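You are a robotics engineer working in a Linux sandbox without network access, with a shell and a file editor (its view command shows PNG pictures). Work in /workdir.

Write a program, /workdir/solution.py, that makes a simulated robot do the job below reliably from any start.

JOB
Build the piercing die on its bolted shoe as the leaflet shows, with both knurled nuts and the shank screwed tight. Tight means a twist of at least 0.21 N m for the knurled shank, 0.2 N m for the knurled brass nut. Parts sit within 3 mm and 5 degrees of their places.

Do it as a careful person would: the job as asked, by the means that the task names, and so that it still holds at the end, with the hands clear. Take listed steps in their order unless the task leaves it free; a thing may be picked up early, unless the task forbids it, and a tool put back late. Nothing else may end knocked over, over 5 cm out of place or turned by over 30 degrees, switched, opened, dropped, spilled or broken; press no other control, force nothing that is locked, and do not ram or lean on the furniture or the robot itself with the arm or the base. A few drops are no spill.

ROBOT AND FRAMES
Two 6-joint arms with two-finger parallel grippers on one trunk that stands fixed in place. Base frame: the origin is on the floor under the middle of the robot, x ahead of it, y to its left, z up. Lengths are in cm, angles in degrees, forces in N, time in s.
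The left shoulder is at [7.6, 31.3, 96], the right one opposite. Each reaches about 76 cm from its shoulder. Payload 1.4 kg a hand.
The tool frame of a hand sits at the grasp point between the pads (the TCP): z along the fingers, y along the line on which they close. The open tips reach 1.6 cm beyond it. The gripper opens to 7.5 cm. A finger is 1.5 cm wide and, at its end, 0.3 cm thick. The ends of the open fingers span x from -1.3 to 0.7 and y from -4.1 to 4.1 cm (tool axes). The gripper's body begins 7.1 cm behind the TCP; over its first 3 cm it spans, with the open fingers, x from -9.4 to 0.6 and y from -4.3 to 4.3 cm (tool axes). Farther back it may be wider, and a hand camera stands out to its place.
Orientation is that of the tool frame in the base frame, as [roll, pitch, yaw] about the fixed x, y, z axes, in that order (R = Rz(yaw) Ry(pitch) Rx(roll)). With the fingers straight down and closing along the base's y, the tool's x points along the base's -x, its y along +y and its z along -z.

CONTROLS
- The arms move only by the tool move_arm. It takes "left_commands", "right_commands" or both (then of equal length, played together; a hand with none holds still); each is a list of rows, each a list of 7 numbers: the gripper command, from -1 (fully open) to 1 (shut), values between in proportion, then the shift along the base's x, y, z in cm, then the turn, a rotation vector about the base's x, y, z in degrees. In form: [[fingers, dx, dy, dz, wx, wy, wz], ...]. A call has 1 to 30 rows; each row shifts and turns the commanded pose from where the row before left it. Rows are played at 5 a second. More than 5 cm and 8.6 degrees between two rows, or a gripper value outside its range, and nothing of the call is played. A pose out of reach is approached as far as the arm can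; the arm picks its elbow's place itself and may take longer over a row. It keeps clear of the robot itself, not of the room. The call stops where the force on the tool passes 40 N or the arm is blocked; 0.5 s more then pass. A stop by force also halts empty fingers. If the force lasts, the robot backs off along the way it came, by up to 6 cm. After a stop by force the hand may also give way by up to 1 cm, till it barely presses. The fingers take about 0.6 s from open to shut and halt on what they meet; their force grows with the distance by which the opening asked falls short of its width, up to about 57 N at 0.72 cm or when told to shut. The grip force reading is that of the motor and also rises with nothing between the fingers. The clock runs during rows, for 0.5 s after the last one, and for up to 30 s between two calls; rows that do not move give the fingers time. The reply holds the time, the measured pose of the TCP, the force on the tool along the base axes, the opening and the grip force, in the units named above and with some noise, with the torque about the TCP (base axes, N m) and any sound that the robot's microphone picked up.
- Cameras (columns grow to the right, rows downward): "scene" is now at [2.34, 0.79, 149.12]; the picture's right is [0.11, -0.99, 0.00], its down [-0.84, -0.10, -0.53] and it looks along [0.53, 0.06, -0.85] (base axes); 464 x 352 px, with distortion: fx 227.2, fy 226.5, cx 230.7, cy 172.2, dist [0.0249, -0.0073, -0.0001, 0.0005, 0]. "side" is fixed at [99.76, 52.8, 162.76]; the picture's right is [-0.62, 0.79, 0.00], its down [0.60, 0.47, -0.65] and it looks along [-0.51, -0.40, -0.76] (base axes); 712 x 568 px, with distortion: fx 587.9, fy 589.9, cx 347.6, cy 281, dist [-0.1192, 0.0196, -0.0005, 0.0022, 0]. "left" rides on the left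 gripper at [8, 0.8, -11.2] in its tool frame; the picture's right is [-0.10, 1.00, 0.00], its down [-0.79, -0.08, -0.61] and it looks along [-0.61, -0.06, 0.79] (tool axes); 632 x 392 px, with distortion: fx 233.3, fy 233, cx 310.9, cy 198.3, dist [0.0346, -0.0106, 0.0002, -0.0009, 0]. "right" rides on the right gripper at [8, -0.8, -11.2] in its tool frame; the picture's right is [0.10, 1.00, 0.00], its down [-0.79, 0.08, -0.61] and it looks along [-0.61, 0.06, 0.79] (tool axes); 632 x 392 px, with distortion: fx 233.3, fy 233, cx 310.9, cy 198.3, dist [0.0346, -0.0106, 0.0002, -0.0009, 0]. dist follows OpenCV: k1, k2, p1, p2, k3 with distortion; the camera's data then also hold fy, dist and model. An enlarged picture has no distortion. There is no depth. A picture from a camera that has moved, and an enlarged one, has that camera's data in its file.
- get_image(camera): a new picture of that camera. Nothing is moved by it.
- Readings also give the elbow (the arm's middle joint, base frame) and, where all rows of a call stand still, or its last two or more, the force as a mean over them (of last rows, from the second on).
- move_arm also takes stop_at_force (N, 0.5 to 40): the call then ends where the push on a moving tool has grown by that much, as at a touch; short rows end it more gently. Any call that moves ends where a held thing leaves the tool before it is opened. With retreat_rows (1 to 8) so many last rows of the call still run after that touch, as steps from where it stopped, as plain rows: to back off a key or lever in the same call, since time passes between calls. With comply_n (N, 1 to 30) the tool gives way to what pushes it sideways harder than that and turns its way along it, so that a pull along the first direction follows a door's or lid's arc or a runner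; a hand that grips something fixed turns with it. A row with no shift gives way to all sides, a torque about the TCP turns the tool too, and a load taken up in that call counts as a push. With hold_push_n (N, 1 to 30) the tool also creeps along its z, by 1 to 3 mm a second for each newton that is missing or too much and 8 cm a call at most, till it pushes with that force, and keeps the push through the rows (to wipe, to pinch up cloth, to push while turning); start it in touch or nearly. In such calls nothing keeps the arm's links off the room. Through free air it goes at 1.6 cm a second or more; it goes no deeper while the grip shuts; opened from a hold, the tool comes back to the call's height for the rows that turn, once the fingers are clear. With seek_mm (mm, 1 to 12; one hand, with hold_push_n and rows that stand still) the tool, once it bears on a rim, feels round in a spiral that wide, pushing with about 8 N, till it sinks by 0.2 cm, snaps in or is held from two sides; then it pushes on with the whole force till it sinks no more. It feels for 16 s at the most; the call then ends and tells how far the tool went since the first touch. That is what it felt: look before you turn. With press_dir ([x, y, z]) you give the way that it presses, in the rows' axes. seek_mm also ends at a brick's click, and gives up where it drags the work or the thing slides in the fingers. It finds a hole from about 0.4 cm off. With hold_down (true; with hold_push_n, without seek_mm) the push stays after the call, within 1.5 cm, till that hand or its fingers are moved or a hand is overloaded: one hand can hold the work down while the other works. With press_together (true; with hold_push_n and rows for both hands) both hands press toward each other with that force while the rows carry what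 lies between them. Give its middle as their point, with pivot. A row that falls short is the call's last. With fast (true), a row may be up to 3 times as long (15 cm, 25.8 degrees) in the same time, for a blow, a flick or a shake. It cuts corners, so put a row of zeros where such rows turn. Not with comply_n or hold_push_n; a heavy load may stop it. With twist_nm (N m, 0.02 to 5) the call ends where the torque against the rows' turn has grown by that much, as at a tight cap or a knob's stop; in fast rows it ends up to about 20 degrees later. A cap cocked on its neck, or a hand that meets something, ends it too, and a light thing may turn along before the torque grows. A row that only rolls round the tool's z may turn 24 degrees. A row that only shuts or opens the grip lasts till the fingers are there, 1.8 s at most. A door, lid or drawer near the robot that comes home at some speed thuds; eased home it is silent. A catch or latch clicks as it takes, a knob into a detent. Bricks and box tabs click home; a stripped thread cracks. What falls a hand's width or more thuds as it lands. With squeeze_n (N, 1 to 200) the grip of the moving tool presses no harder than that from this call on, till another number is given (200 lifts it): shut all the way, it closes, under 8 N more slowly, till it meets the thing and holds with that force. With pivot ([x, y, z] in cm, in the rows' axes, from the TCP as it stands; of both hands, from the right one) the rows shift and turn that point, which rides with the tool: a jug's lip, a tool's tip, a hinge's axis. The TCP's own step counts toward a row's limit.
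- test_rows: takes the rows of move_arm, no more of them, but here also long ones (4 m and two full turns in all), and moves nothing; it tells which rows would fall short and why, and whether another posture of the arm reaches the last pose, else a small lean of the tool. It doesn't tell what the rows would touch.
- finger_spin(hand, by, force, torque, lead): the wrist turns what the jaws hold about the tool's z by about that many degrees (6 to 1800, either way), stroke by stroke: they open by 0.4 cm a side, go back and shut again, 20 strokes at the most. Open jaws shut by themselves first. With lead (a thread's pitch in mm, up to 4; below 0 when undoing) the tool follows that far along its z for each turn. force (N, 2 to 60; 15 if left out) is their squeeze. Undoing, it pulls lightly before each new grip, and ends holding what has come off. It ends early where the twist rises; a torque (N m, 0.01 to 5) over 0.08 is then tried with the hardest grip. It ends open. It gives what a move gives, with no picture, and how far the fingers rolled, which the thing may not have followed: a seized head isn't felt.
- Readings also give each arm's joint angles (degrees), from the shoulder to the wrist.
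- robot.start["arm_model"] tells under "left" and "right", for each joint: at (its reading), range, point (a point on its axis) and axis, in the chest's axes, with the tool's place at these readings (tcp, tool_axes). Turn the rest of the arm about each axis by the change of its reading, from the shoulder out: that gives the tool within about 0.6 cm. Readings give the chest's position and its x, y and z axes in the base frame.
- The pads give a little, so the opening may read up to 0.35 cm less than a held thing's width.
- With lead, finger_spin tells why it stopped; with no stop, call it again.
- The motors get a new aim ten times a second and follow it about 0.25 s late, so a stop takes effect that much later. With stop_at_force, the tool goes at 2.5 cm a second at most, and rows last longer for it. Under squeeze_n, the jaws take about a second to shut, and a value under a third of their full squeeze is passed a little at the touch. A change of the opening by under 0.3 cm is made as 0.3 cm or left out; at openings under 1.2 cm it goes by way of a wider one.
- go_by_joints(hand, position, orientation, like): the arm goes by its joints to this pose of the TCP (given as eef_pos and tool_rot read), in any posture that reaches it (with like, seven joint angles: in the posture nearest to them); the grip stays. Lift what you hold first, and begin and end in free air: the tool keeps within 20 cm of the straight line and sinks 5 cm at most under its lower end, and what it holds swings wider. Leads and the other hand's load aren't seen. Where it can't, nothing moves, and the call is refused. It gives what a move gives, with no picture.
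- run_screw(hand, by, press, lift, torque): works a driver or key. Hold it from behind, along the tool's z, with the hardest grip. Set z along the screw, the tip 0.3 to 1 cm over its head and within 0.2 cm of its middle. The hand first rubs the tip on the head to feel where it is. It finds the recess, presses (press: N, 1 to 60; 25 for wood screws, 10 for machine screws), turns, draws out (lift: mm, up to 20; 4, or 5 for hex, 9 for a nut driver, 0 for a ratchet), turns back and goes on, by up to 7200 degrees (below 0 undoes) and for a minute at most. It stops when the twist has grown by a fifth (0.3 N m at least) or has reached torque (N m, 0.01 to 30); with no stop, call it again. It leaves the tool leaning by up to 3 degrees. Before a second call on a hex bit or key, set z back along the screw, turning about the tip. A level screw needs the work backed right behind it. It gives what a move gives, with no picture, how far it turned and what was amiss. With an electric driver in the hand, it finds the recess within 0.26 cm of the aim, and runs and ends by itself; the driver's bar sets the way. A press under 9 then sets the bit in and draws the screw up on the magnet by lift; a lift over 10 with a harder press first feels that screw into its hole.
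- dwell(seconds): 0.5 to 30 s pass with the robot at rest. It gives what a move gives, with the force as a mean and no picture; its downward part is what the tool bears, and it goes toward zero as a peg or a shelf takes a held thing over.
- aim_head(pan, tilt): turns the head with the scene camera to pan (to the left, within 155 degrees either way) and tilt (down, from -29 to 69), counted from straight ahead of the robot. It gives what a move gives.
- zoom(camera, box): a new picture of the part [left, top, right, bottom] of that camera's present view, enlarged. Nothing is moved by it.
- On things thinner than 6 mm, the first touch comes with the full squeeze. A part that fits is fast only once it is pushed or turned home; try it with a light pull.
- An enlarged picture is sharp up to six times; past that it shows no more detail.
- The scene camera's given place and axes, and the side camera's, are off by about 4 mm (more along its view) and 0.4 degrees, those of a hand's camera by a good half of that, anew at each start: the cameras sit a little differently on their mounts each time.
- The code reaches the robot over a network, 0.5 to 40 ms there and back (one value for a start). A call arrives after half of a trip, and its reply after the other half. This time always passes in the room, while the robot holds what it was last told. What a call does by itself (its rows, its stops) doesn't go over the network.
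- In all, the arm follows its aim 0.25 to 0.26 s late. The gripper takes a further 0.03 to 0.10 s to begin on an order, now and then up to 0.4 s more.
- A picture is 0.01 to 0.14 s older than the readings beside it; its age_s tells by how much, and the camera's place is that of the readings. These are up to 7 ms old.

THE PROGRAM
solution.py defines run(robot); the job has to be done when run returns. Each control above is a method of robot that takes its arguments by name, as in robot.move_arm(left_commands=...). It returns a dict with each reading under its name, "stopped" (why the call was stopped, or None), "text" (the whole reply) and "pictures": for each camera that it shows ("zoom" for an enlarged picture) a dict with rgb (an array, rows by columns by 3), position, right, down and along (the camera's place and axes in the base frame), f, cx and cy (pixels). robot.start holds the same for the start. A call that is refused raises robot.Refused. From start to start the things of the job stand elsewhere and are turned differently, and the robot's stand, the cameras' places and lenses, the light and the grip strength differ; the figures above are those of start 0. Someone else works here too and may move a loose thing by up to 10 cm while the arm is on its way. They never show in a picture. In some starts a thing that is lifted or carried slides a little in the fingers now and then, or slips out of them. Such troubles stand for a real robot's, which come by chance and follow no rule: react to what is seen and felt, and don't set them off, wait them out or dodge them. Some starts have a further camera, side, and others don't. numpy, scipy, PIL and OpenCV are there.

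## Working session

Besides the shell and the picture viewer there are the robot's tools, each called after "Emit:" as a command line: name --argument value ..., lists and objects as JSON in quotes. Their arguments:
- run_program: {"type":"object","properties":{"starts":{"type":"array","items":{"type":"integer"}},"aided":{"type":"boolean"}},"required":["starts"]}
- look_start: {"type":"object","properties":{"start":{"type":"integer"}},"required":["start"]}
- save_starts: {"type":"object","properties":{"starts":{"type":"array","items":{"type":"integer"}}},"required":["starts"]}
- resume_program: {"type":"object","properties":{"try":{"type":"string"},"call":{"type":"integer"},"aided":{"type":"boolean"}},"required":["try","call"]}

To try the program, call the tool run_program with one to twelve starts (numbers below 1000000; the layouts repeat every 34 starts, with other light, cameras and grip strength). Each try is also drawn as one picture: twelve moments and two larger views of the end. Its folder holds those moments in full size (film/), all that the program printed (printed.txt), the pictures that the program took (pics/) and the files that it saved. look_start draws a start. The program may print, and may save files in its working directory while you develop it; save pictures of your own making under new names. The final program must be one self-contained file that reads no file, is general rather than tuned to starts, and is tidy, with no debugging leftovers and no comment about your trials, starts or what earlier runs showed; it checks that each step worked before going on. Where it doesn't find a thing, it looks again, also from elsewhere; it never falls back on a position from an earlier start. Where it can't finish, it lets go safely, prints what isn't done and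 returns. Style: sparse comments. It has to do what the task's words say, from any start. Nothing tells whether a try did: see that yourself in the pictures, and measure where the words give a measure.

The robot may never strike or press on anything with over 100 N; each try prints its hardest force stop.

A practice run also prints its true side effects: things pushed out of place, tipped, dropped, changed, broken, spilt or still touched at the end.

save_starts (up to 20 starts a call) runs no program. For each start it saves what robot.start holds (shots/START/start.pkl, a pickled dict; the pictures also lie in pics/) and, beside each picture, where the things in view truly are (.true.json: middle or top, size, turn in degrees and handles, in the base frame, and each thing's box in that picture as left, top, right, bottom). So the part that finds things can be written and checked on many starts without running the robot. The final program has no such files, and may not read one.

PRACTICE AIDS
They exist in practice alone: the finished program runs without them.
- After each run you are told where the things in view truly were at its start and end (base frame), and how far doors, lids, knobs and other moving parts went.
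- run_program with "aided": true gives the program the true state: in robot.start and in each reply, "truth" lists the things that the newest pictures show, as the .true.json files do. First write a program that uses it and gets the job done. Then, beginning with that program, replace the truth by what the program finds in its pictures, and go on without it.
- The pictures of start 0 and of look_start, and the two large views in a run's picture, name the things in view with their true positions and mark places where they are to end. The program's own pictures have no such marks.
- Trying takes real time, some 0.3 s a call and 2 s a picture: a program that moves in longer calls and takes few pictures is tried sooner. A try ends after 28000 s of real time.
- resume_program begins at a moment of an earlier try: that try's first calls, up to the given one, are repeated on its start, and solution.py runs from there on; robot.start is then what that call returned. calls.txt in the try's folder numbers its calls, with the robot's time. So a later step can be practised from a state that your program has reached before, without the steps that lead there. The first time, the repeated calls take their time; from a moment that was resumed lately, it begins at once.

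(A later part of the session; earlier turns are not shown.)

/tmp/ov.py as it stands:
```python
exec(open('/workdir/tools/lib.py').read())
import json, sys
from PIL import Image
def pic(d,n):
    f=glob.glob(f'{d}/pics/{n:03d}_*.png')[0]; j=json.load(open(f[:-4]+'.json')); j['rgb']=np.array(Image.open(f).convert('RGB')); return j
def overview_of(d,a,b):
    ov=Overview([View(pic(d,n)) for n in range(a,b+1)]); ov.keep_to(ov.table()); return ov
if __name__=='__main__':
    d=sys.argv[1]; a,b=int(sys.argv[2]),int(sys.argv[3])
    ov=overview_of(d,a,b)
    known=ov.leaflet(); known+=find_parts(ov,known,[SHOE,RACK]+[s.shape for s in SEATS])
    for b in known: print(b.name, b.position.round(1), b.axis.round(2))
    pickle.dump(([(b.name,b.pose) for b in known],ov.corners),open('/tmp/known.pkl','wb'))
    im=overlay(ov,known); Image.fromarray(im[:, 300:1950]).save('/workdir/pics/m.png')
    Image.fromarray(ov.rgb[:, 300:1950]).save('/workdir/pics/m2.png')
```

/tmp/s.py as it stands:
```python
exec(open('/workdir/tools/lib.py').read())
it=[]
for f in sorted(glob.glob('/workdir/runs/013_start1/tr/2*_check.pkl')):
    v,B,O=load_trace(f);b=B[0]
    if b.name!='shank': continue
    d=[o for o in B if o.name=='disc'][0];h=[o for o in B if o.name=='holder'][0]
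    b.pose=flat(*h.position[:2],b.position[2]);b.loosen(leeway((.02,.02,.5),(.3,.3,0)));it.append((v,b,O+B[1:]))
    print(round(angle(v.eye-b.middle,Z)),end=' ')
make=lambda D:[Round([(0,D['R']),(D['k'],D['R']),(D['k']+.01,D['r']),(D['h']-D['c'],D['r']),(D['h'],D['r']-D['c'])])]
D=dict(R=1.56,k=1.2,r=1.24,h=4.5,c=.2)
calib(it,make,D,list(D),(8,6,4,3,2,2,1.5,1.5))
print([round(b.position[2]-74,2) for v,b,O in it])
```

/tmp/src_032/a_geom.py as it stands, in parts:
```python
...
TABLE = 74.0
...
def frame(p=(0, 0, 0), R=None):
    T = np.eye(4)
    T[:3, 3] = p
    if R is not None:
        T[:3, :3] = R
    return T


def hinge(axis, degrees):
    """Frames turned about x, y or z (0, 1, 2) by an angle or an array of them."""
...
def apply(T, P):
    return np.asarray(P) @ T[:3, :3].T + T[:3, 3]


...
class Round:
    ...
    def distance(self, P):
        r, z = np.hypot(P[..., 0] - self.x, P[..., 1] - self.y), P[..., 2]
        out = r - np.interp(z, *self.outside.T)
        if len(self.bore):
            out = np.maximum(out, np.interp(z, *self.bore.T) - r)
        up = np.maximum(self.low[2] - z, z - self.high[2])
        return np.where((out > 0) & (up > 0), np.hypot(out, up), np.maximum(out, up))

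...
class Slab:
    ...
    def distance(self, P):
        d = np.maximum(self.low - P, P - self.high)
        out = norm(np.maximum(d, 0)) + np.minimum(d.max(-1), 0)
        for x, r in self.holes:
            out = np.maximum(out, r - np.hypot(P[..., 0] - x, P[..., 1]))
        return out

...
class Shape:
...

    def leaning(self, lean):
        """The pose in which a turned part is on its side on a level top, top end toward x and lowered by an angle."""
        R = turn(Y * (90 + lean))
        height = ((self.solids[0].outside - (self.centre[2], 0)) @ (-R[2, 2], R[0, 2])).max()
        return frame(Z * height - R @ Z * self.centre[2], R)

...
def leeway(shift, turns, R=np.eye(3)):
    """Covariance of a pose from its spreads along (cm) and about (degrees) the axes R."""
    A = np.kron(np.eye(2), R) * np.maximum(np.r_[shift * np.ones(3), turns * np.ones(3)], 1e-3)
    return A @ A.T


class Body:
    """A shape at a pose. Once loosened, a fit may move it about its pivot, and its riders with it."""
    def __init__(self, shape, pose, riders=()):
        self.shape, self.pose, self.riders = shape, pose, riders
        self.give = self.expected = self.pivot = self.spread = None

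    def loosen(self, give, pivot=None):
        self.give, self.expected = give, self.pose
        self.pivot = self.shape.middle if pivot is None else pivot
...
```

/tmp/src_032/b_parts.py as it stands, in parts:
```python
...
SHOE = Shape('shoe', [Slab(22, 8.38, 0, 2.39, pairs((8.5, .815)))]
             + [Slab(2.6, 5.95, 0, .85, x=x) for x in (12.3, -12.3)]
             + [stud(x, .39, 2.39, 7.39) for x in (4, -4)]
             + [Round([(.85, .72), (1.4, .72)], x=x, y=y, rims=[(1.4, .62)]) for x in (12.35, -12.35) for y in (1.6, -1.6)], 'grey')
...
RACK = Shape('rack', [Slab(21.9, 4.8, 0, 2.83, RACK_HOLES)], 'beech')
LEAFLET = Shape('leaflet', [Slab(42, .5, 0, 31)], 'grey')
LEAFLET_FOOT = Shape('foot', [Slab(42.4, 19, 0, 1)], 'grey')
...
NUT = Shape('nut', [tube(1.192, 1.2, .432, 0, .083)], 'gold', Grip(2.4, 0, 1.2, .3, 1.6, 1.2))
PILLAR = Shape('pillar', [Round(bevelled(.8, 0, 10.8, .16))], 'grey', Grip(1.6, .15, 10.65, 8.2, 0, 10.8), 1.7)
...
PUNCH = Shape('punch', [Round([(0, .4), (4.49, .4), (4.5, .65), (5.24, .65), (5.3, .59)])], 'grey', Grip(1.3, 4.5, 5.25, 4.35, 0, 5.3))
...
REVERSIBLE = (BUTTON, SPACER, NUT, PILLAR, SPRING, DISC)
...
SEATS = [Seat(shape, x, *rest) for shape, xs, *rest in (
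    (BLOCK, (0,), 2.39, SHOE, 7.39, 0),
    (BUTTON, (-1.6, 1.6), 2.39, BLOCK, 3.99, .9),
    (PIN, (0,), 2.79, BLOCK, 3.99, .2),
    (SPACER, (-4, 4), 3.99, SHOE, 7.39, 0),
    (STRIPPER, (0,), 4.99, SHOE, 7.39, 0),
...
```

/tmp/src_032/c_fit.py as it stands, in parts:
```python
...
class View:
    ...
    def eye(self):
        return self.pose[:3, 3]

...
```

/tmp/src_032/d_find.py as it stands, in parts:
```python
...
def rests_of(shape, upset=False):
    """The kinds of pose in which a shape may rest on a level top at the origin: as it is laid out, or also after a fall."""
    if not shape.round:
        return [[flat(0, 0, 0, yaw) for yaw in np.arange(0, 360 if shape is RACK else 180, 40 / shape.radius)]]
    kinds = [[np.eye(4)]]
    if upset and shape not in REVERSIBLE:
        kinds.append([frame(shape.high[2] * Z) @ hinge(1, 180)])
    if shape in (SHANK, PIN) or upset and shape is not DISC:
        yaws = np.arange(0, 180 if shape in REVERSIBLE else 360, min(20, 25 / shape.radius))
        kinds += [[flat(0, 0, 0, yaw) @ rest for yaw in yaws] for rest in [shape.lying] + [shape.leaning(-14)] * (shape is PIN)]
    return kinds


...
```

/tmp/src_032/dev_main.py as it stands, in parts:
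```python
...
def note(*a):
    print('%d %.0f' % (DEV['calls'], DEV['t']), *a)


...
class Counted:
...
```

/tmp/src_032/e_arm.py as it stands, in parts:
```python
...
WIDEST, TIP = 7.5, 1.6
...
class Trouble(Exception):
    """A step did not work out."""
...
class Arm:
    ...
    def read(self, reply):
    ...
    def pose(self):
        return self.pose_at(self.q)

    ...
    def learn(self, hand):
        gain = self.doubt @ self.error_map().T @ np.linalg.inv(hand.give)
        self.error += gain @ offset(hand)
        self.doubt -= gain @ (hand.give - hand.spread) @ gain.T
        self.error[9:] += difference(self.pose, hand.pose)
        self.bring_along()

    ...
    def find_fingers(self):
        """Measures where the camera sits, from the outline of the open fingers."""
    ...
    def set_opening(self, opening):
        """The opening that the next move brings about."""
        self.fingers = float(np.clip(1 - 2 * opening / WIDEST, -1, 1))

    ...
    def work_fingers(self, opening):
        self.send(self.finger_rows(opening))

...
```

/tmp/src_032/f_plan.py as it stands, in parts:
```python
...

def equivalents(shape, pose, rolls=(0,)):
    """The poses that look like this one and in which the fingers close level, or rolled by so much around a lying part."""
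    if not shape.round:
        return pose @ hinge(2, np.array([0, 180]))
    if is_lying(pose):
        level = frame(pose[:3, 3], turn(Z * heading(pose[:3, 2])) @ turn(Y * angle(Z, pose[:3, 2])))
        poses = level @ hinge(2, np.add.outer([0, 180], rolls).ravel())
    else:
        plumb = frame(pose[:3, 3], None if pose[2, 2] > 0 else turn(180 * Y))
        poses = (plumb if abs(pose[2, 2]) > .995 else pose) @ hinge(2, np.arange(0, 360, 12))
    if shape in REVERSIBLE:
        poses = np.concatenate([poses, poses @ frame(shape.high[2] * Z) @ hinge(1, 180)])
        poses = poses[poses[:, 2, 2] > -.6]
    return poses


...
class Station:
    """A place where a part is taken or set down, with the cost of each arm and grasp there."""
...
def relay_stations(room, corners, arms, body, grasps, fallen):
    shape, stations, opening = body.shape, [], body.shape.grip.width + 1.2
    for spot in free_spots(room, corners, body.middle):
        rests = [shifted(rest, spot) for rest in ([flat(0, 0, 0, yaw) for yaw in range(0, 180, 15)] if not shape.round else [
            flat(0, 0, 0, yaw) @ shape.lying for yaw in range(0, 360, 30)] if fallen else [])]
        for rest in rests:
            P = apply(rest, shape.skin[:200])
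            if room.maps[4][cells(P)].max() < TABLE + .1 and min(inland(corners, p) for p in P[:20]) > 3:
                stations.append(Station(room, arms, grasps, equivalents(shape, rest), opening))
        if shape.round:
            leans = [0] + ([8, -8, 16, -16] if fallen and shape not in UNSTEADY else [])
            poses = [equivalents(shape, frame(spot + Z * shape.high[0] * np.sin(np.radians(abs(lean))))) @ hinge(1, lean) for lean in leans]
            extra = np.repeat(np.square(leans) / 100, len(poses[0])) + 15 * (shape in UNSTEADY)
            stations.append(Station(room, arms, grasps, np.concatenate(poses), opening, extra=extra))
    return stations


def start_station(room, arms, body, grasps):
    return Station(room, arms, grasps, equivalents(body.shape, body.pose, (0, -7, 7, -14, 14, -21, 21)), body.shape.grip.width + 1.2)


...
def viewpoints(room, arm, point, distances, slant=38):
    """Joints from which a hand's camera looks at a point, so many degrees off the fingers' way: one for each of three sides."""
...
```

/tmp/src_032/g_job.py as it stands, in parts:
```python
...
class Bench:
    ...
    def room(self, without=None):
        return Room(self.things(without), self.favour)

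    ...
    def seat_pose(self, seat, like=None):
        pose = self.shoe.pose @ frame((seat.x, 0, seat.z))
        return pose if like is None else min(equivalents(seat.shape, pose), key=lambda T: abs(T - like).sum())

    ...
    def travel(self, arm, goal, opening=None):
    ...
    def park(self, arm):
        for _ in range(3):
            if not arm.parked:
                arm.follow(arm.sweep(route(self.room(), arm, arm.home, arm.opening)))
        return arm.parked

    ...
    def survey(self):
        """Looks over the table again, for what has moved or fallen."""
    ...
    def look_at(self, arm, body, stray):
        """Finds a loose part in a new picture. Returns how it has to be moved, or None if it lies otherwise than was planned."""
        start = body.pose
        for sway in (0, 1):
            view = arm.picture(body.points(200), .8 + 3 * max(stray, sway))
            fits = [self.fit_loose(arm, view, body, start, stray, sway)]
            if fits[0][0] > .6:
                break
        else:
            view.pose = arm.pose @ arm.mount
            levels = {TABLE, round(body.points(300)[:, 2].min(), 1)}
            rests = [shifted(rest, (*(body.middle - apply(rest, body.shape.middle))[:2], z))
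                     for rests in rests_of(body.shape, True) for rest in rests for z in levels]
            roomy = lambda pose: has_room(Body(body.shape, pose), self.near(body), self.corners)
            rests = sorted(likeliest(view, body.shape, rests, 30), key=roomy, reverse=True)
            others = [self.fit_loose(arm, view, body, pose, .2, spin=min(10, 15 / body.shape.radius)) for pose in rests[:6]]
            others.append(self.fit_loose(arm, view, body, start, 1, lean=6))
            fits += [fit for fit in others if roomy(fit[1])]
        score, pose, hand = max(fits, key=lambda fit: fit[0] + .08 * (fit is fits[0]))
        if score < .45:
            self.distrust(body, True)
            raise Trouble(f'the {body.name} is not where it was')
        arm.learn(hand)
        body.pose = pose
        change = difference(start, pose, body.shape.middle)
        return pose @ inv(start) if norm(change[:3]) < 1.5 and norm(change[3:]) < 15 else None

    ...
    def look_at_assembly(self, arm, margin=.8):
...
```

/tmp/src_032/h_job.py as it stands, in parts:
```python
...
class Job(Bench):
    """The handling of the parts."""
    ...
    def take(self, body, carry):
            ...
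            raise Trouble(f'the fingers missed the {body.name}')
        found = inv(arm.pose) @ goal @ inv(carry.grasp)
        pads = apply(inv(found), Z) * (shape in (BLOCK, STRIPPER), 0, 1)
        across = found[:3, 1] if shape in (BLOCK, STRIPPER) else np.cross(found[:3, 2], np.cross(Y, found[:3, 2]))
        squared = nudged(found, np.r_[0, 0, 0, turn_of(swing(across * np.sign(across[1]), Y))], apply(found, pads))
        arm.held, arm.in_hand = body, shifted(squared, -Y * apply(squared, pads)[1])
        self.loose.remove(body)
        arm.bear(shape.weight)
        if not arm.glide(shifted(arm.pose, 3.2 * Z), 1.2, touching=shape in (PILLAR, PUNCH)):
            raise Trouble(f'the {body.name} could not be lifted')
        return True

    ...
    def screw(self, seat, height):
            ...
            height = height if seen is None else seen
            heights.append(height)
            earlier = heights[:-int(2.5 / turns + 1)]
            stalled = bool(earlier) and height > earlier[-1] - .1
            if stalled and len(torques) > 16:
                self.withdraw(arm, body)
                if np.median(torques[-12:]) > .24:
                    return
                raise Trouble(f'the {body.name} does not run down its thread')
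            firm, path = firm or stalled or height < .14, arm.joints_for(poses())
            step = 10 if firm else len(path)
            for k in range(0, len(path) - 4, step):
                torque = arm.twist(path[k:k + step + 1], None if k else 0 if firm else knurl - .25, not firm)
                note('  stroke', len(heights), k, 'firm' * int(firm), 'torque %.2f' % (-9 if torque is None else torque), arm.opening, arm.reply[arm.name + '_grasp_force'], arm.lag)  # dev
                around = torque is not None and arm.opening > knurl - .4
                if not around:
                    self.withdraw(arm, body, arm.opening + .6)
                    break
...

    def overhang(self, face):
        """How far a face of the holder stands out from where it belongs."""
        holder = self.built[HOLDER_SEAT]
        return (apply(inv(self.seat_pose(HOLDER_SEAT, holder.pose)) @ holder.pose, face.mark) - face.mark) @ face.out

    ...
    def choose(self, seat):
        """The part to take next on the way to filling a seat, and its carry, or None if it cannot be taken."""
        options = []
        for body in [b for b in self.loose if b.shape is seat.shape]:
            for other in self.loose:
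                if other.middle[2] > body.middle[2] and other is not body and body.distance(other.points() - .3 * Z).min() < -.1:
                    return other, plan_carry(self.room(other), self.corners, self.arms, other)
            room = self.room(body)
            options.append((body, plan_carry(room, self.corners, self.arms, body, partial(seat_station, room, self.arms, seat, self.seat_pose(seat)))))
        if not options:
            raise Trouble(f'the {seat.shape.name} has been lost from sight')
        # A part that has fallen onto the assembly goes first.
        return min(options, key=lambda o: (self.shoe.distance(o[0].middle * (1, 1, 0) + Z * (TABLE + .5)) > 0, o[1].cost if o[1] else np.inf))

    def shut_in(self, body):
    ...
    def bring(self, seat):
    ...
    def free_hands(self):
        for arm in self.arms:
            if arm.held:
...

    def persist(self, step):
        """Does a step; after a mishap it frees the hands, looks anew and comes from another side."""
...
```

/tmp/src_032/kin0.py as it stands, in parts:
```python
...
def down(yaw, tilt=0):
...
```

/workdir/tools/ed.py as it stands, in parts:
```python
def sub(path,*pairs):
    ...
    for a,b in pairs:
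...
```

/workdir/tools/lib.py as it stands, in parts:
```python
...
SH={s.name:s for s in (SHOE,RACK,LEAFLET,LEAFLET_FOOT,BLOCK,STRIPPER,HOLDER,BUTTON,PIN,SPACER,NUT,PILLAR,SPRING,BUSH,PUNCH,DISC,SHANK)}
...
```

View /workdir/pics/m.png

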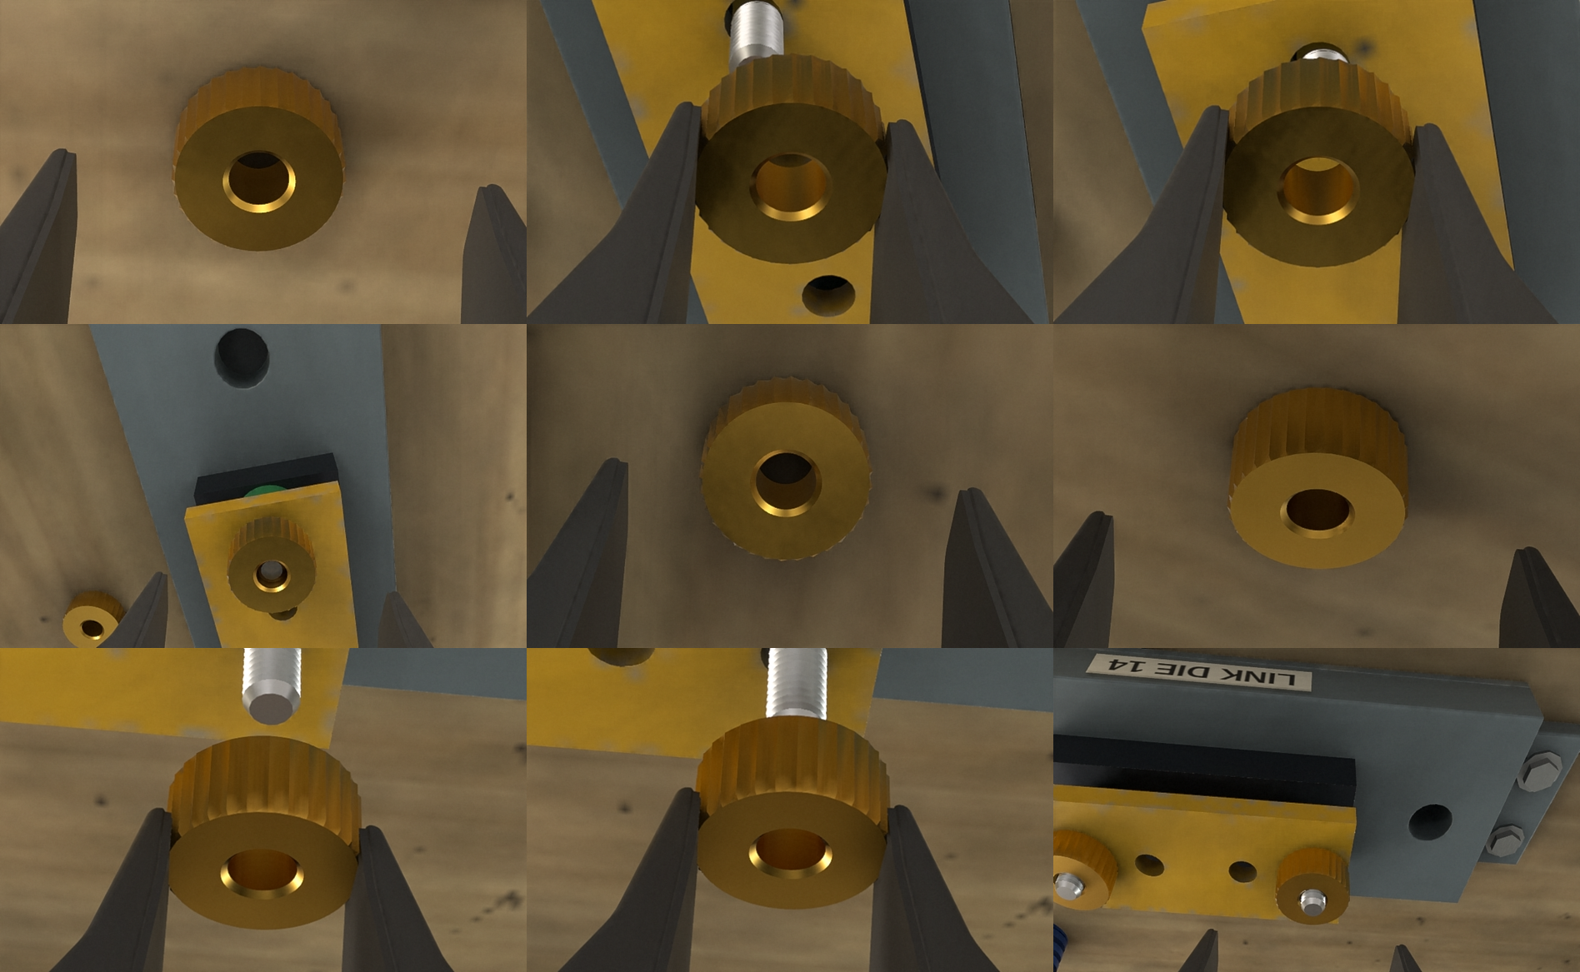

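```bash
cd /workdir; cat > /tmp/e.py <<'E'
exec(open('/workdir/tools/ed.py').read())
sub('a_geom.py',('''        self.give = self.expected = self.pivot = self.spread = None
''','''        self.give = self.expected = self.pivot = self.spread = None
        # Whether it matters which end is up, even if both look alike.
        self.sided = False
'''),('''    def leaning(self, lean):''','''    def turned_over(self, pose):
        return pose @ frame(self.high[2] * Z) @ hinge(1, 180)

    def leaning(self, lean):'''))
sub('d_find.py',('kinds.append([frame(shape.high[2] * Z) @ hinge(1, 180)])','kinds.append([shape.turned_over(np.eye(4))])'))
sub('f_plan.py',('def equivalents(shape, pose, rolls=(0,)):','def equivalents(shape, pose, rolls=(0,), sided=False):'),
('''    if shape in REVERSIBLE:
        poses = np.concatenate([poses, poses @ frame(shape.high[2] * Z) @ hinge(1, 180)])''','''    if shape in REVERSIBLE and not sided:
        poses = np.concatenate([poses, shape.turned_over(poses)])'''),
('equivalents(shape, rest), opening))','equivalents(shape, rest, sided=body.sided), opening))'),
('''    return Station(room, arms, grasps, equivalents(body.shape, body.pose, (0, -7, 7, -14, 14, -21, 21)), body.shape.grip.width + 1.2)''',
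'''    poses = equivalents(body.shape, body.pose, (0, -7, 7, -14, 14, -21, 21), body.sided)
    return Station(room, arms, grasps, poses, body.shape.grip.width + 1.2)'''))
sub('g_job.py',('''        arm.learn(hand)
        body.pose = pose
''','''        arm.learn(hand)
        body.pose = pose = body.shape.turned_over(pose) if body.sided and pose[:3, 2] @ start[:3, 2] < 0 else pose
'''))
sub('h_job.py',('touching=shape in (PILLAR, PUNCH)):','touching=shape in (PILLAR, PUNCH) or body.sided):'),
('''                raise Trouble(f'the {body.name} does not run down its thread')
''','''                self.refit(seat)
                raise Trouble(f'the {body.name} did not take its thread')
'''),
('''    def overhang(self, face):''','''    def refit(self, seat):
        """Takes the pending part off and puts it on anew: a nut with its other face down."""
        body, self.pending = self.pending, None
        if body.shape is NUT:
            body.pose, body.sided = NUT.turned_over(body.pose), True
        self.loose.append(body)
        self.bring(seat)

    def overhang(self, face):'''),
('''        # A part that has fallen onto the assembly goes first.
        return min(options, key=lambda o: (self.shoe.distance(o[0].middle * (1, 1, 0) + Z * (TABLE + .5)) > 0, o[1].cost if o[1] else np.inf))
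''','''        # A part that is being turned over or has fallen onto the assembly goes first.
        urgent = lambda body: body.sided or self.shoe.distance(body.middle * (1, 1, 0) + Z * (TABLE + .5)) < 0
        return min(options, key=lambda o: (not urgent(o[0]), o[1].cost if o[1] else np.inf))
'''))
E
python3 /tmp/e.py; sed -n 93,125p src/e_arm.py; ls runs/032_start32/pics | sed -n 13,70p | grep png | tr '\n' ' '; python3 /tmp/ov.py runs/032_start32 8 24 2>&1 | tail -26
```

```text
        self.lens.pose = self.mount = inv(forward(self.side, self.motors)) @ self.lens.pose

    def read(self, reply):
        R = Rotation.from_euler('xyz', reply[self.name + '_tool_rot'], degrees=True).as_matrix()
        self.motors = inverse(self.side, frame(reply[self.name + '_eef_pos'], R))
        self.halted = self.command is not None and bool(reply['stopped'] or 'out of reach' in reply['text'])
        if self.halted or self.command is None:
            self.command = self.motors
            self.joint_doubt[:6, :6] += leeway(.5, 2) * self.halted
        self.gears = np.clip(self.gears, self.motors - LASH, self.motors + LASH)
        q = self.gears - FLEX * np.clip(self.command - self.motors, -5, 5)
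        if self.q is not None:
            moved = difference(forward(self.side, self.q), forward(self.side, q))
            keep = np.r_[np.ones(9), np.full(6, np.exp(-norm(moved[:3]) / 60 - norm(moved[3:]) / 150))]
            self.error *= keep
            self.doubt *= np.outer(keep, keep)
            self.doubt[9:, 9:] += self.nearby * (1 - keep[-1] ** 2)
        self.q, self.opening, self.reply = q, reply[self.name + '_gripper_width'], reply
        self.bring_along()

    def bring_along(self):
        if self.held:
            self.held.pose = self.pose @ self.in_hand

    def pose_at(self, q):
        T = forward(self.side, q + self.error[:6])
        T[..., :3, 3] += self.error[6:9] + self.error[9:12]
        T[..., :3, :3] = turn(self.error[12:]) @ T[..., :3, :3]
        return T

    def joints_for(self, T):
        T = shifted(T, -self.error[6:9] - self.error[9:12])
        T[..., :3, :3] = turn(-self.error[12:]) @ T[..., :3, :3]
007_scene.png 008_zoom.png 009_zoom.png 010_zoom.png 011_zoom.png 012_zoom.png 013_zoom.png 014_zoom.png 015_zoom.png 016_zoom.png 017_zoom.png 018_zoom.png 019_zoom.png 020_zoom.png 021_zoom.png 022_zoom.png 025_zoom.png 027_zoom.png 030_zoom.png 035_zoom.png 037_zoom.png 040_zoom.png 042_zoom.png 044_zoom.png 051_zoom.png 053_zoom.png 065_zoom.png 069_zoom.png 071_zoom.png Traceback (most recent call last):
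  File "/tmp/ov.py", line 10, in <module>
    ov=overview_of(d,a,b)
  File "/tmp/ov.py", line 7, in overview_of
    ov=Overview([View(pic(d,n)) for n in range(a,b+1)]); ov.keep_to(ov.table()); return ov
                      ~~~^^^^^
  File "/tmp/ov.py", line 5, in pic
    f=glob.glob(f'{d}/pics/{n:03d}_*.png')[0]; j=json.load(open(f[:-4]+'.json')); j['rgb']=np.array(Image.open(f).convert('RGB')); return j
      ~~~~~~~~~~~~~~~~~~~~~~~~~~~~~~~~~~~~^^^
IndexError: list index out of range
```

Emit:
save_starts --starts '[32]'

```text
shots/32: start.pkl, pics/000_scene.true.json, pics/000_right.true.json, pics/000_left.true.json, pics/000_side.true.json
```

```bash
cd /workdir; python3 /tmp/ov.py runs/032_start32 8 22 2>&1 | tail -24; cp /tmp/known.pkl /tmp/known_32.pkl; cat > /tmp/g32.py <<'E'
exec(open('/workdir/tools/lib.py').read())
np.set_printoptions(precision=2,suppress=True,linewidth=200)
class R: start=pickle.load(open('/workdir/shots/32/start.pkl','rb'))
def scene(upto,st=32):
    known,corners=pickle.load(open(f'/tmp/known_{st}.pkl','rb'))
    job=Job(R); B=[Body(SH[n],T) for n,T in known]
    job.corners=corners; job.shoe=next(b for b in B if b.shape is SHOE)
    job.fixtures=[b for b in B if b.shape in (LEAFLET,LEAFLET_FOOT,RACK)]; job.loose=[b for b in B if b.shape.grip]
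    for a in job.arms: a.q=a.home.copy()
    for seat in SEATS[:upto]:
        b=next(b for b in job.loose if b.shape is seat.shape); job.loose.remove(b); b.pose=job.seat_pose(seat); job.built[seat]=b
    return job
for st in map(int,sys.argv[1:]):
  for k in (7,8):
    job=scene(k+1,st);seat=SEATS[k];b=job.built.pop(seat);b.pose=NUT.turned_over(b.pose);b.sided=True;job.loose.append(b)
    print(st,k,b.middle)
    for _ in range(5):
        t=time.time();body,c=job.choose(seat)
        if not c: print('  none');break
        g,e=c.start@c.grasp,c.end@c.grasp
        print('  ',body is b,c.arm.name,'cost %.1f'%c.cost,'tool z',g[:3,2],e[:3,2],'tip',apply(c.grasp,TIP*Z),'end',c.end[:3,3],c.end[:3,2],c.final,'%.1fs'%(time.time()-t))
        if c.final: break
        body.pose=c.end
E
python3 /tmp/g32.py 32 29 95 2>&1 | tail -40; ls /tmp/known_*
```

```text
leaflet [67.5 -7.2 74. ] [0.37 0.01 0.93]
foot [77.5 -6.9 74. ] [0. 0. 1.]
shoe [44.8 -6.  74. ] [-0.  0.  1.]
rack [55.  24.8 74. ] [0. 0. 1.]
pillar [52.9 27.8 74.6] [0.   0.01 1.  ]
pillar [50.1 31.9 74.6] [0.   0.01 1.  ]
punch [57.8 20.8 74.6] [0. 0. 1.]
punch [55.5 24.1 74.6] [0. 0. 1.]
holder [ 35.3 -34.7  74. ] [-0.  0.  1.]
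stripper [53.3 40.7 74. ] [0. 0. 1.]
block [ 29.7 -10.5  74. ] [-0.  0.  1.]
nut [ 39.1 -55.3  74. ] [-0.  0.  1.]
spring [ 57.3 -41.3  74. ] [0. 0. 1.]
spring [ 56.8 -10.   74. ] [-0.  0.  1.]
disc [ 52.2 -24.   74. ] [0. 0. 1.]
spacer [31.6 25.4 74. ] [-0. -0.  1.]
spacer [35.6  1.2 74. ] [-0. -0.  1.]
nut [53.4 -5.2 74. ] [0. 0. 1.]
bush [ 47.6 -42.2  74. ] [0. 0. 1.]
bush [ 33.2 -53.6  74. ] [0. 0. 1.]
shank [ 54.2 -50.1  75.7] [-0.83  0.54 -0.1 ]
button [41.5 24.1 74. ] [0. 0. 1.]
button [ 52.4 -12.6  74. ] [0. 0. 1.]
pin [25.5 31.3 74. ] [0. 0. 1.]
32 7 [44.84 -9.97 80.39]
   True left cost 14.6 tool z [ 0.4  -0.69 -0.61] [-0.   -0.61 -0.79] tip [-0.37  0.    0.47] end [34.   16.6  75.19] [-0. -1.  0.] False 2.9s
   True right cost 6.0 tool z [ 0.    0.79 -0.61] [ 0.3  -0.53 -0.79] tip [-0.34  0.    0.68] end [44.84 -9.97 80.59] [0. 0. 1.] True 1.6s
32 8 [44.82 -1.97 80.39]
   True left cost 14.5 tool z [-0.22 -0.67 -0.71] [-0.   -0.71 -0.71] tip [0.39 0.   0.46] end [32.   -1.4  75.19] [-0. -1.  0.] False 1.5s
   True right cost 6.0 tool z [ 0.    0.79 -0.61] [-0.19  0.58 -0.79] tip [-0.34  0.    0.68] end [44.82 -1.97 80.59] [0. 0. 1.] True 1.5s
29 7 [44.49  5.54 80.39]
   True right cost 14.5 tool z [-0.22  0.67 -0.71] [ 0.    0.71 -0.71] tip [0.39 0.   0.46] end [31.   -0.6  75.19] [0. 1. 0.] False 1.6s
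   True left cost 6.0 tool z [ 0.   -0.79 -0.61] [-0.19 -0.58 -0.79] tip [-0.34  0.    0.68] end [44.49  5.54 80.59] [0. 0. 1.] True 1.7s
29 8 [44.5  13.54 80.39]
   True left cost 14.6 tool z [ 0.4  -0.69 -0.61] [ 0.    0.61 -0.79] tip [-0.37  0.    0.47] end [31.   11.4  75.19] [0. 1. 0.] False 1.5s
   True left cost 6.0 tool z [ 0.   -0.79 -0.61] [-0.19 -0.58 -0.79] tip [-0.34  0.    0.68] end [44.5  13.54 80.59] [0. 0. 1.] True 1.5s
95 7 [54.92 -4.03 80.39]
   True right cost 15.1 tool z [ 0.57 -0.42 -0.71] [ 0.    0.71 -0.71] tip [0.39 0.   0.46] end [42.   15.4  75.19] [0. 1. 0.] False 1.5s
   True left cost 6.6 tool z [-0.   -0.64 -0.77] [ 0.77  0.   -0.64] tip [0.27 0.   0.76] end [54.92 -4.03 80.59] [0. 0. 1.] True 1.5s
95 8 [54.91  3.97 80.39]
   True left cost 15.1 tool z [ 0.57  0.42 -0.71] [-0.   -0.71 -0.71] tip [0.39 0.   0.46] end [43.   20.6  75.19] [-0. -1.  0.] False 1.3s
   True left cost 6.6 tool z [ 0.    0.64 -0.77] [ 0.08 -0.76 -0.64] tip [0.27 0.   0.76] end [54.91  3.97 80.59] [0. 0. 1.] True 1.3s
/tmp/known_104.pkl
/tmp/known_111.pkl
/tmp/known_118.pkl
/tmp/known_20.pkl
/tmp/known_21.pkl
/tmp/known_22.pkl
/tmp/known_23.pkl
/tmp/known_24.pkl
/tmp/known_25.pkl
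/tmp/known_26.pkl
/tmp/known_27.pkl
/tmp/known_28.pkl
/tmp/known_29.pkl
/tmp/known_30.pkl
/tmp/known_32.pkl
/tmp/known_61.pkl
/tmp/known_95.pkl
```

```bash
cd /workdir; cat > src/x_flip.py <<'E'


PATIENCE = 1150


def run(robot):
    robot = Counted(robot)
    try:
        now, robot.start = robot.start, pickle.load(open('/workdir/shots/32/start.pkl', 'rb'))
        job = Job(robot)
        for arm in job.arms:
            arm.command = arm.q = None
            arm.read(now)
            arm.set_opening(arm.opening)
            if not arm.parked:
                arm.joint_doubt[:6, :6] += leeway(.7, 2)
        known, job.corners = pickle.load(open('/tmp/known_32.pkl', 'rb'))
        B = [Body(SH[n], T) for n, T in known]
        job.shoe = next(b for b in B if b.shape is SHOE)
        job.fixtures = [b for b in B if b.shape in (LEAFLET, LEAFLET_FOOT, RACK)]
        job.loose = [b for b in B if b.shape.grip]
        for seat in SEATS[:9]:
            b = next(b for b in job.loose if b.shape is seat.shape)
            job.loose.remove(b)
            b.pose = job.seat_pose(seat)
            job.built[seat] = b
        job.pending = job.built.pop(SEATS[8])
        for arm in job.arms:
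            job.park(arm)
            arm.work_fingers(WIDEST)
            arm.find_fingers()
        job.survey()
        for arm in job.arms:
            for joints in viewpoints(job.room(), arm, job.shoe.middle, (24, 28, 32))[:2]:
                with suppress(Trouble):
                    job.travel(arm, joints, WIDEST)
                    job.look_at_assembly(arm, 4)
        job.persist(partial(job.fit, SEATS[8]))
        job.free_hands()
        note('nut done')
    except Exception:
        traceback.print_exc(file=sys.stdout)
E
python3 tools/build.py x_flip; cat tools/build.py; sed -n 1,200p tools/fake.py | head -40
```

```text
2604 lines
import glob,sys,re
mode=sys.argv[1] if len(sys.argv)>1 else 'dev'
parts=[f for f in sorted(glob.glob('/workdir/src/[a-w]_*.py'))]
txt=''.join(open(f).read() for f in parts)
if mode=='final':
    txt=''.join(l for l in txt.splitlines(True) if not l.rstrip().endswith('# dev'))
else:
    txt+=open('/workdir/src/dev_main.py').read()
    if mode!='dev': txt+=open('/workdir/src/%s.py'%mode).read()
open('/workdir/solution.py','w').write(txt);compile(txt,'solution.py','exec');print(len(txt.splitlines()),'lines')
# dry run of solution.py with a friction-only arm and perfect vision: python3 tools/fake.py START
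import sys,os,pickle,numpy as np
S=int(sys.argv[1]);d='/tmp/fake_start%d'%S;os.system('rm -rf %s;mkdir -p %s'%(d,d));os.chdir(d)
out=sys.stdout
G={'__name__':'sol'};exec(compile(open('/workdir/solution.py').read(),'/workdir/solution.py','exec'),G);globals().update({k:v for k,v in G.items() if k[0]!='_'})
rng=np.random.default_rng(S)
class Fake:
    Refused=ValueError
    def __init__(s):
        s.start=pickle.load(open('/workdir/shots/%d/start.pkl'%S,'rb'));s.t=0;s.pics=0
        s.cmd={n:frame(s.start[n+'_eef_pos'],Rotation.from_euler('xyz',s.start[n+'_tool_rot'],degrees=True).as_matrix()) for n in('left','right')}
        s.q={n:inverse(1 if n=='left' else -1,s.cmd[n]) for n in s.cmd};s.w={n:7.5 for n in s.cmd};s.width=0
    def move_arm(s,**kw):
        r=dict(stopped=None,text='')
        for n in s.cmd:
            side=1 if n=='left' else -1;rows=kw.get(n+'_commands',[]);assert len(rows)<=30
            arm=JOB[0].arms[n=='right']
            for row in rows:
                k=3 if kw.get('fast') else 1
                assert norm(row[1:4])<=5*k and norm(row[4:])<=8.6*k and -1<=row[0]<=1 and all(type(x) in(float,int) for x in row),row
                s.cmd[n]=frame(s.cmd[n][:3,3]+row[1:4],turn(row[4:])@s.cmd[n][:3,:3]);a=inverse(side,s.cmd[n])+arm.sag(s.q[n])
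                p=PLAY+rng.normal(size=6)*SCATTER*.7;s.q[n]=np.clip(s.q[n],a-abs(p),a+abs(p));s.t+=.2
                s.w[n]=max((1-row[0])*3.75,s.width-.05)
            if rows and rng.random()<.01 and not arm.held and s.w[n]>6:
                r['text']='out of reach';s.cmd[n]=nudged(forward(side,s.q[n]),rng.normal(size=6)*np.repeat([.3,2],3),forward(side,s.q[n])[:3,3])
            T=forward(side,s.q[n]);r.update({n+'_eef_pos':T[:3,3],n+'_tool_rot':Rotation.from_matrix(T[:3,:3]).as_euler('xyz',degrees=True),n+'_gripper_width':s.w[n],n+'_ft_force':[0,0,0],n+'_moment':[0,0,0],n+'_grasp_force':50*(s.w[n]<s.width)})
        s.t+=.5;r['t']=s.t;return r
    def zoom(s,camera,box):
        s.pics+=1;assert len(box)==4 and box[2]>box[0] and box[3]>box[1]
        return dict(pictures=dict(zoom=s.start['pictures'][camera]))
R=Fake();JOB=[]
def lock(view,bodies,others=(),hand=None):
    for b in [*bodies,hand]:
        if b is not None and b.give is not None: b.spread=b.give*.05
    return .9
FOUND=[Body(G['SH'][n],T) for n,T in pickle.load(open(os.environ.get('SCENE') or '/workdir/shots/%d/found.pkl'%S,'rb'))]
class Ov:
    y=next(b for b in FOUND if b.name=='shoe').position[1];corners=np.array([[23,y-64,74],[85,y-64,74],[85,y+64,74],[23,y+64,74.]])
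    def leaflet(s): return [b for b in FOUND if b.name=='leaflet']
    def confirms(s,*a): return True
```

Emit:
resume_program --try "032_start32" --call 460

```text
start 32: the program ran to its end; ended at 860 s after 180 calls; force stops 0; side effects: none; picture: runs/034_start32/film.png
truly, at the start (base frame, cm): black die block middle [29.9, -9.5, 74.8], turned -31.0 degrees; yellow stripper plate middle [53.6, 41.7, 74.4], turned -161.0 degrees; short locating pin middle [25.8, 32.2, 75.0], turned 85.0 degrees; red punch holder middle [35.4, -33.5, 76.2], turned 102.0 degrees; black backing disc middle [52.3, -22.9, 74.4], turned -27.0 degrees; guide pillar middle [50.3, 32.8, 80.0], turned -56.0 degrees; steel die button middle [41.8, 25.0, 74.8], turned -67.0 degrees; green spacer middle [31.9, 26.3, 74.5], turned 136.0 degrees; blue die spring middle [56.9, -9.0, 76.6], turned 5.0 degrees; brass guide bush middle [33.3, -52.1, 75.2], turned 98.0 degrees; piercing punch middle [55.7, 25.0, 77.2], turned -56.0 degrees; guide pillar middle [53.2, 28.7, 80.0], turned -56.0 degrees; steel die button middle [52.5, -11.5, 74.8], turned -45.0 degrees; green spacer middle [35.8, 2.1, 74.5], turned -179.0 degrees; blue die spring middle [57.3, -40.0, 76.6], turned 171.0 degrees; brass guide bush middle [47.7, -40.9, 75.2], turned 70.0 degrees
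truly, at the end (base frame, cm): black die block middle [44.9, -5.0, 77.2], turned 90.0 degrees; yellow stripper plate middle [45.1, -5.0, 79.4], turned -90.0 degrees; short locating pin middle [44.9, -5.0, 77.8], turned -77.0 degrees; red punch holder middle [35.4, -33.5, 76.2], turned 102.0 degrees; black backing disc middle [52.3, -22.9, 74.4], turned -27.0 degrees; guide pillar middle [50.3, 32.8, 80.0], turned -56.0 degrees; steel die button middle [45.0, -3.4, 77.2], turned -143.0 degrees; green spacer middle [45.0, -1.0, 78.5], turned -152.0 degrees; blue die spring middle [56.4, -16.7, 76.6], turned 4.0 degrees; brass guide bush middle [33.3, -52.1, 75.2], turned 98.0 degrees; piercing punch middle [55.7, 25.0, 77.2], turned -56.0 degrees; guide pillar middle [53.2, 28.7, 80.0], turned -56.0 degrees; steel die button middle [45.0, -6.6, 77.2], turned 26.0 degrees; green spacer middle [45.0, -9.0, 78.5], turned -166.0 degrees; blue die spring middle [57.3, -40.0, 76.6], turned 171.0 degrees; brass guide bush middle [47.7, -40.9, 75.2], turned 70.0 degrees
```

```bash
cd /workdir; grep -v "^ *[0-9]* *[0-9]* *move" runs/034_start32/log.txt | cut -c1-190
```

```text
22 569 survey for ['spring']
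22 569   found spring 1.04 [ 56.32 -17.74  74.  ] [-0.  0.  1.]
22 569   leads:
24 580   assembly look left 0.91 hand [-0.54 -1.46 -0.16 -1.9  -1.4   0.31]
26 583   assembly look left 0.89 hand [ 0.2  -0.18 -0.21 -0.13 -0.19  0.  ]
29 595   assembly look right 0.85 hand [-0.33 -1.87 -0.04 -2.46  0.19 -4.62]
31 598   assembly look right 0.80 hand [ 0.   -0.18  0.06 -0.18  0.49 -0.22]
33 602   check nut 0.81 [-0.04 -0.03  0.05  0.11 -0.01  0.  ] hand [-0.36  0.16 -0.1   0.06  0.11  0.15]
33 602 checkpoint {'move_arm': (9, 84), 'zoom': (22, 21), 'aim_head': (1, 2), 'get_image': (1, 1)} cpu 14
33 602   SCREW right 57 tilt 15 elbow 55
35 607   check nut 0.81 [ 0.02 -0.03  0.05  0.37 -0.01  0.  ] hand [-0.17 -0.35  0.03 -0.67  0.45 -0.26]
38 610   check nut 0.87 [ 0.02 -0.04  0.04  0.22  0.08  0.  ] hand [-0.04  0.05 -0.05  0.05  0.01  0.11]
39 613   stroke 1 0 firm torque 0.03 2.32 58.3 [ 0.13 -0.56  0.77 -0.64 -0.32 -0.2 ]
40 615   stroke 1 10 firm torque 0.04 2.32 57.4 [-0.08  0.14 -0.47  0.34  0.15 -0.21]
41 617   stroke 1 20 firm torque 0.04 2.32 57.6 [ 0.15  0.14 -0.47  0.28 -0.36 -0.24]
42 618   stroke 1 30 firm torque 0.04 2.32 58.2 [-0.02  0.64 -1.3   0.93  0.03 -0.26]
43 620   stroke 1 40 firm torque 0.05 2.32 58.0 [ 0.04  0.5  -1.09  0.64 -0.06 -0.3 ]
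44 621   stroke 1 50 firm torque 0.04 2.32 58.1 [ 0.03  0.69 -1.42  0.81 -0.07 -0.24]
46 624   check nut 0.87 [ 0.05  0.01 -0.01  0.13  0.42  0.  ] hand [ 0.06 -0.21  0.06 -0.19 -0.07 -0.22]
47 627   stroke 2 0 firm torque 0.08 2.38 58.3 [ 0.18  0.08  0.1  -0.24  0.63 -0.46]
48 629   stroke 2 10 firm torque 0.05 2.38 57.8 [ 0.17  0.03  0.25 -0.85  0.34 -0.27]
49 630   stroke 2 20 firm torque 0.08 2.38 58.0 [ 0.04  0.29 -0.21 -0.57  0.06 -0.43]
50 632   stroke 2 30 firm torque 0.05 2.38 57.5 [ 0.01  0.56 -0.72  0.08 -0.37 -0.29]
51 633   stroke 2 40 firm torque 0.07 2.38 57.8 [-0.11  1.12 -1.69  1.05 -0.36 -0.4 ]
52 635   stroke 2 50 firm torque -0.01 2.38 57.8 [-0.05  0.65 -0.92  0.54 -0.55  0.03]
55 639   check nut 0.86 [ 0.04 -0.03  0.    0.28  0.31  0.  ] hand [-0.08 -0.14 -0.05 -0.24  0.19 -0.09]
56 642   stroke 3 0 firm torque 0.07 2.32 57.8 [ 0.59  0.15 -0.26  0.24 -0.13 -0.41]
57 644   stroke 3 10 firm torque 0.08 2.32 57.7 [ 0.13 -0.1   0.32 -0.53 -0.11 -0.47]
58 645   stroke 3 20 firm torque 0.04 2.32 57.7 [ 0.17  0.45 -0.65  0.25 -0.23 -0.23]
59 647   stroke 3 30 firm torque 0.04 2.32 57.1 [ 0.01  0.54 -0.77  0.34 -0.09 -0.21]
60 648   stroke 3 40 firm torque 0.07 2.32 58.2 [-0.07  0.62 -0.96  0.63 -0.1  -0.4 ]
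61 650   stroke 3 50 firm torque 0.03 2.32 58.2 [ 0.04  0.46 -0.72  0.2  -0.42 -0.17]
63 653   check nut 0.85 [ 0.05 -0.02 -0.    0.31  0.19  0.  ] hand [-0.06 -0.07  0.03 -0.17  0.13 -0.02]
64 656   stroke 4 0 firm torque 0.04 2.38 57.8 [ 0.1  -0.09  0.25 -0.42  0.28 -0.25]
65 657   stroke 4 10 firm torque 0.02 2.38 57.7 [ 0.12  0.06  0.05 -0.46  0.02 -0.11]
66 659   stroke 4 20 firm torque 0.02 2.38 57.8 [-0.04  0.14 -0.04 -0.6  -0.   -0.14]
67 660   stroke 4 30 firm torque 0.07 2.38 58.4 [-0.05  0.07  0.08 -0.55 -0.47 -0.38]
68 662   stroke 4 40 firm torque 0.03 2.38 58.0 [-0.    0.45 -0.67  0.16 -0.8  -0.17]
69 664   stroke 4 50 firm torque 0.07 2.38 57.5 [-0.41  0.44 -0.53  0.34 -0.52 -0.38]
71 667   check nut 0.86 [ 0.06 -0.01  0.    0.34  0.18  0.  ] hand [ 0.01 -0.03  0.07 -0.07 -0.12  0.02]
72 668 NUT 4 left cost 14.5 tilt 135 elbow 72/127 [44.88 -1.99 80.99] [-0.    0.01 -1.  ] [32.   -1.4  75.19]
76 684   look nut 0.95 body [ 0.03 -0.06  0.   -0.03  0.03 -0.  ] hand [-0.03  0.04 -0.2   0.07 -0.03 -0.  ]
78 684   look nut 0.99 body [ 0.   -0.   -0.   -0.14  0.04 -0.  ] hand [-0.04  0.03  0.01  0.08 -0.02 -0.  ]
79 686   before grip [-0.    0.02  0.05  0.07  0.08 -0.13]
80 687   gripped 2.36 57.7 [-0.05  0.04  0.05  0.1   0.14 -0.15]
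85 697   set down [ 0.16 -0.09 -0.06 -0.22 -0.21  0.02]
86 699 NUT 4 right cost 6.0 tilt -38 elbow 136/93 [32.16 -1.49 75.19] [-0. -1.  0.] final
89 713   look nut 0.75 body [-0.95  0.14  0.    0.01 -0.   -2.54] hand [ 0.49  0.02 -0.04 -0.12 -0.13 -0.06]
91 714   look nut 0.81 body [-0.    0.    0.01  0.02 -0.    0.04] hand [ 0.06 -0.02 -0.06 -0.1   0.02 -0.01]
92 716   before grip [-0.1  -0.02  0.03  0.15  0.11 -0.24]
93 717   gripped 2.32 58.1 [-0.09 -0.03  0.06  0.13  0.13 -0.26]
98 726   seat look 0.97 0.92 held [-0.02  0.03  0.04  0.36 -0.09 -0.  ] hand [-0.05 -0.07  0.18  0.18  0.86  0.45]
101 728   seat look 0.99 0.91 held [-0.   -0.    0.02 -0.01 -0.14 -0.  ] hand [-0.03  0.02  0.04  0.08  0.15  0.03]
101 728   hover [-0.29 -0.06  0.   -0.27  0.67  0.43] 5.0
102 730   steered [ 0.01  0.03  0.07 -0.06 -0.05  0.26] 0.5
103 731   dipped [-0.1  -0.   -0.52 -0.13  0.24  0.24]
Trying again: the nut did not take its thread
104 733 TROUBLE 
122 739 survey for []
122 739   leads:
124 749   check nut 0.83 [-0.03 -0.    0.77  0.24 -0.15 -0.  ] hand [-0.2   0.01 -0.08  0.29  0.2   0.37]
124 749 checkpoint {'move_arm': (67, 590), 'zoom': (53, 58), 'aim_head': (2, 5), 'get_image': (2, 2)} cpu 32
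124 749   SCREW right 55 tilt 15 elbow 56
126 754   check nut 0.81 [ 0.04 -0.01  0.79  0.3   0.03  0.  ] hand [-0.05 -0.13  0.04 -0.39 -0.04 -0.21]
130 758   check nut 0.83 [ 0.03 -0.    0.78  0.13  0.13  0.  ] hand [-0.07  0.14  0.04  0.17  0.02  0.1 ]
131 762   stroke 1 0  torque 0.05 2.39 17.6 [-0.06  0.2  -0.06 -0.4  -0.25 -0.31]
135 767   check nut 0.84 [ 0.03 -0.01  0.7   0.24 -0.01  0.  ] hand [ 0.06 -0.2  -0.04 -0.1  -0.04 -0.29]
136 771   stroke 2 0  torque 0.02 2.38 15.6 [-0.1  -0.42  1.01 -0.91  0.13 -0.09]
138 774   check nut 0.81 [ 0.03 -0.01  0.63  0.28  0.06  0.  ] hand [ 0.03 -0.03  0.06 -0.01 -0.24 -0.08]
139 778   stroke 3 0  torque 0.03 2.36 16.7 [ 0.   -0.32  1.06 -1.19 -0.   -0.15]
142 782   check nut 0.83 [ 0.03 -0.01  0.56  0.21  0.07  0.  ] hand [-0.03  0.02 -0.02  0.   -0.03  0.01]
143 787   stroke 4 0  torque 0.03 2.38 16.2 [ 0.09  0.1  -0.05 -0.02 -0.37 -0.18]
146 790   check nut 0.83 [ 0.04 -0.    0.48  0.21  0.02  0.  ] hand [ 0.   -0.06 -0.03 -0.06 -0.1  -0.03]
147 795   stroke 5 0  torque 0.02 2.39 17.1 [ 0.11  0.04  0.31 -0.54 -0.24 -0.12]
149 798   check nut 0.84 [ 0.04 -0.01  0.41  0.15  0.04  0.  ] hand [ 0.01  0.02  0.04 -0.03 -0.21 -0.05]
150 802   stroke 6 0  torque 0.08 2.41 18.3 [ 0.01  0.16 -0.06  0.08 -0.54 -0.44]
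154 807   check nut 0.85 [ 0.03 -0.01  0.33  0.25  0.12  0.  ] hand [-0.06 -0.06  0.03 -0.02  0.07 -0.03]
155 812   stroke 7 0  torque 0.06 2.39 17.0 [ 0.3   0.13  0.39 -0.65 -0.62 -0.35]
157 815   check nut 0.90 [ 0.03 -0.01  0.26  0.17  0.09  0.  ] hand [ 0.05 -0.12 -0.03 -0.13 -0.09 -0.19]
158 819   stroke 8 0  torque 0.01 2.38 16.5 [ 0.04 -0.27  0.04  0.   -0.6  -0.06]
162 824   check nut 0.88 [ 0.03 -0.01  0.18  0.04  0.1   0.  ] hand [-0.14 -0.04 -0.   -0.07  0.1   0.04]
163 828   stroke 9 0  torque 0.08 2.36 16.4 [ 0.07  0.21 -0.33 -0.   -0.47 -0.44]
166 832   check nut 0.89 [ 0.03 -0.01  0.11  0.1   0.15  0.  ] hand [-0.03 -0.02 -0.02 -0.06 -0.08 -0.02]
167 834   stroke 10 0 firm torque 0.04 2.36 58.2 [ 0.05 -0.02 -0.07  0.18  0.01 -0.2 ]
168 836   stroke 10 10 firm torque 0.04 2.34 57.6 [-0.   -0.18  0.25 -0.16  0.13 -0.25]
169 838   stroke 10 20 firm torque -0.01 2.34 58.3 [-0.05  0.09 -0.24  0.23  0.09  0.04]
170 839   stroke 10 30 firm torque 0.02 2.34 58.1 [-0.02 -0.24  0.34 -0.35 -0.13 -0.09]
171 841   stroke 10 40 firm torque 0.04 2.34 57.6 [ 0.31 -0.27  0.3  -0.44 -0.15 -0.21]
172 842   stroke 10 50 firm torque 0.04 2.34 57.8 [-0.05 -0.34  0.57 -0.57 -0.06 -0.24]
175 846   check nut 0.87 [ 0.03 -0.01  0.03  0.3   0.1   0.  ] hand [-0.   -0.05  0.   -0.    0.    0.  ]
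176 849   stroke 11 0 firm torque 0.51 2.32 58.5 [-0.02  0.04 -0.24 -0.03  0.18 -2.93]
177 850   stroke 11 10 firm torque 0.59 2.3 57.8 [-0.03 -0.08  0.14  0.65 -0.57 -3.39]
179 852   check nut 0.89 [-0.03 -0.03  0.06  0.32 -0.15 -0.  ] hand [-0.22  0.17  0.03  0.18  0.13  0.47]
180 860 nut done
```

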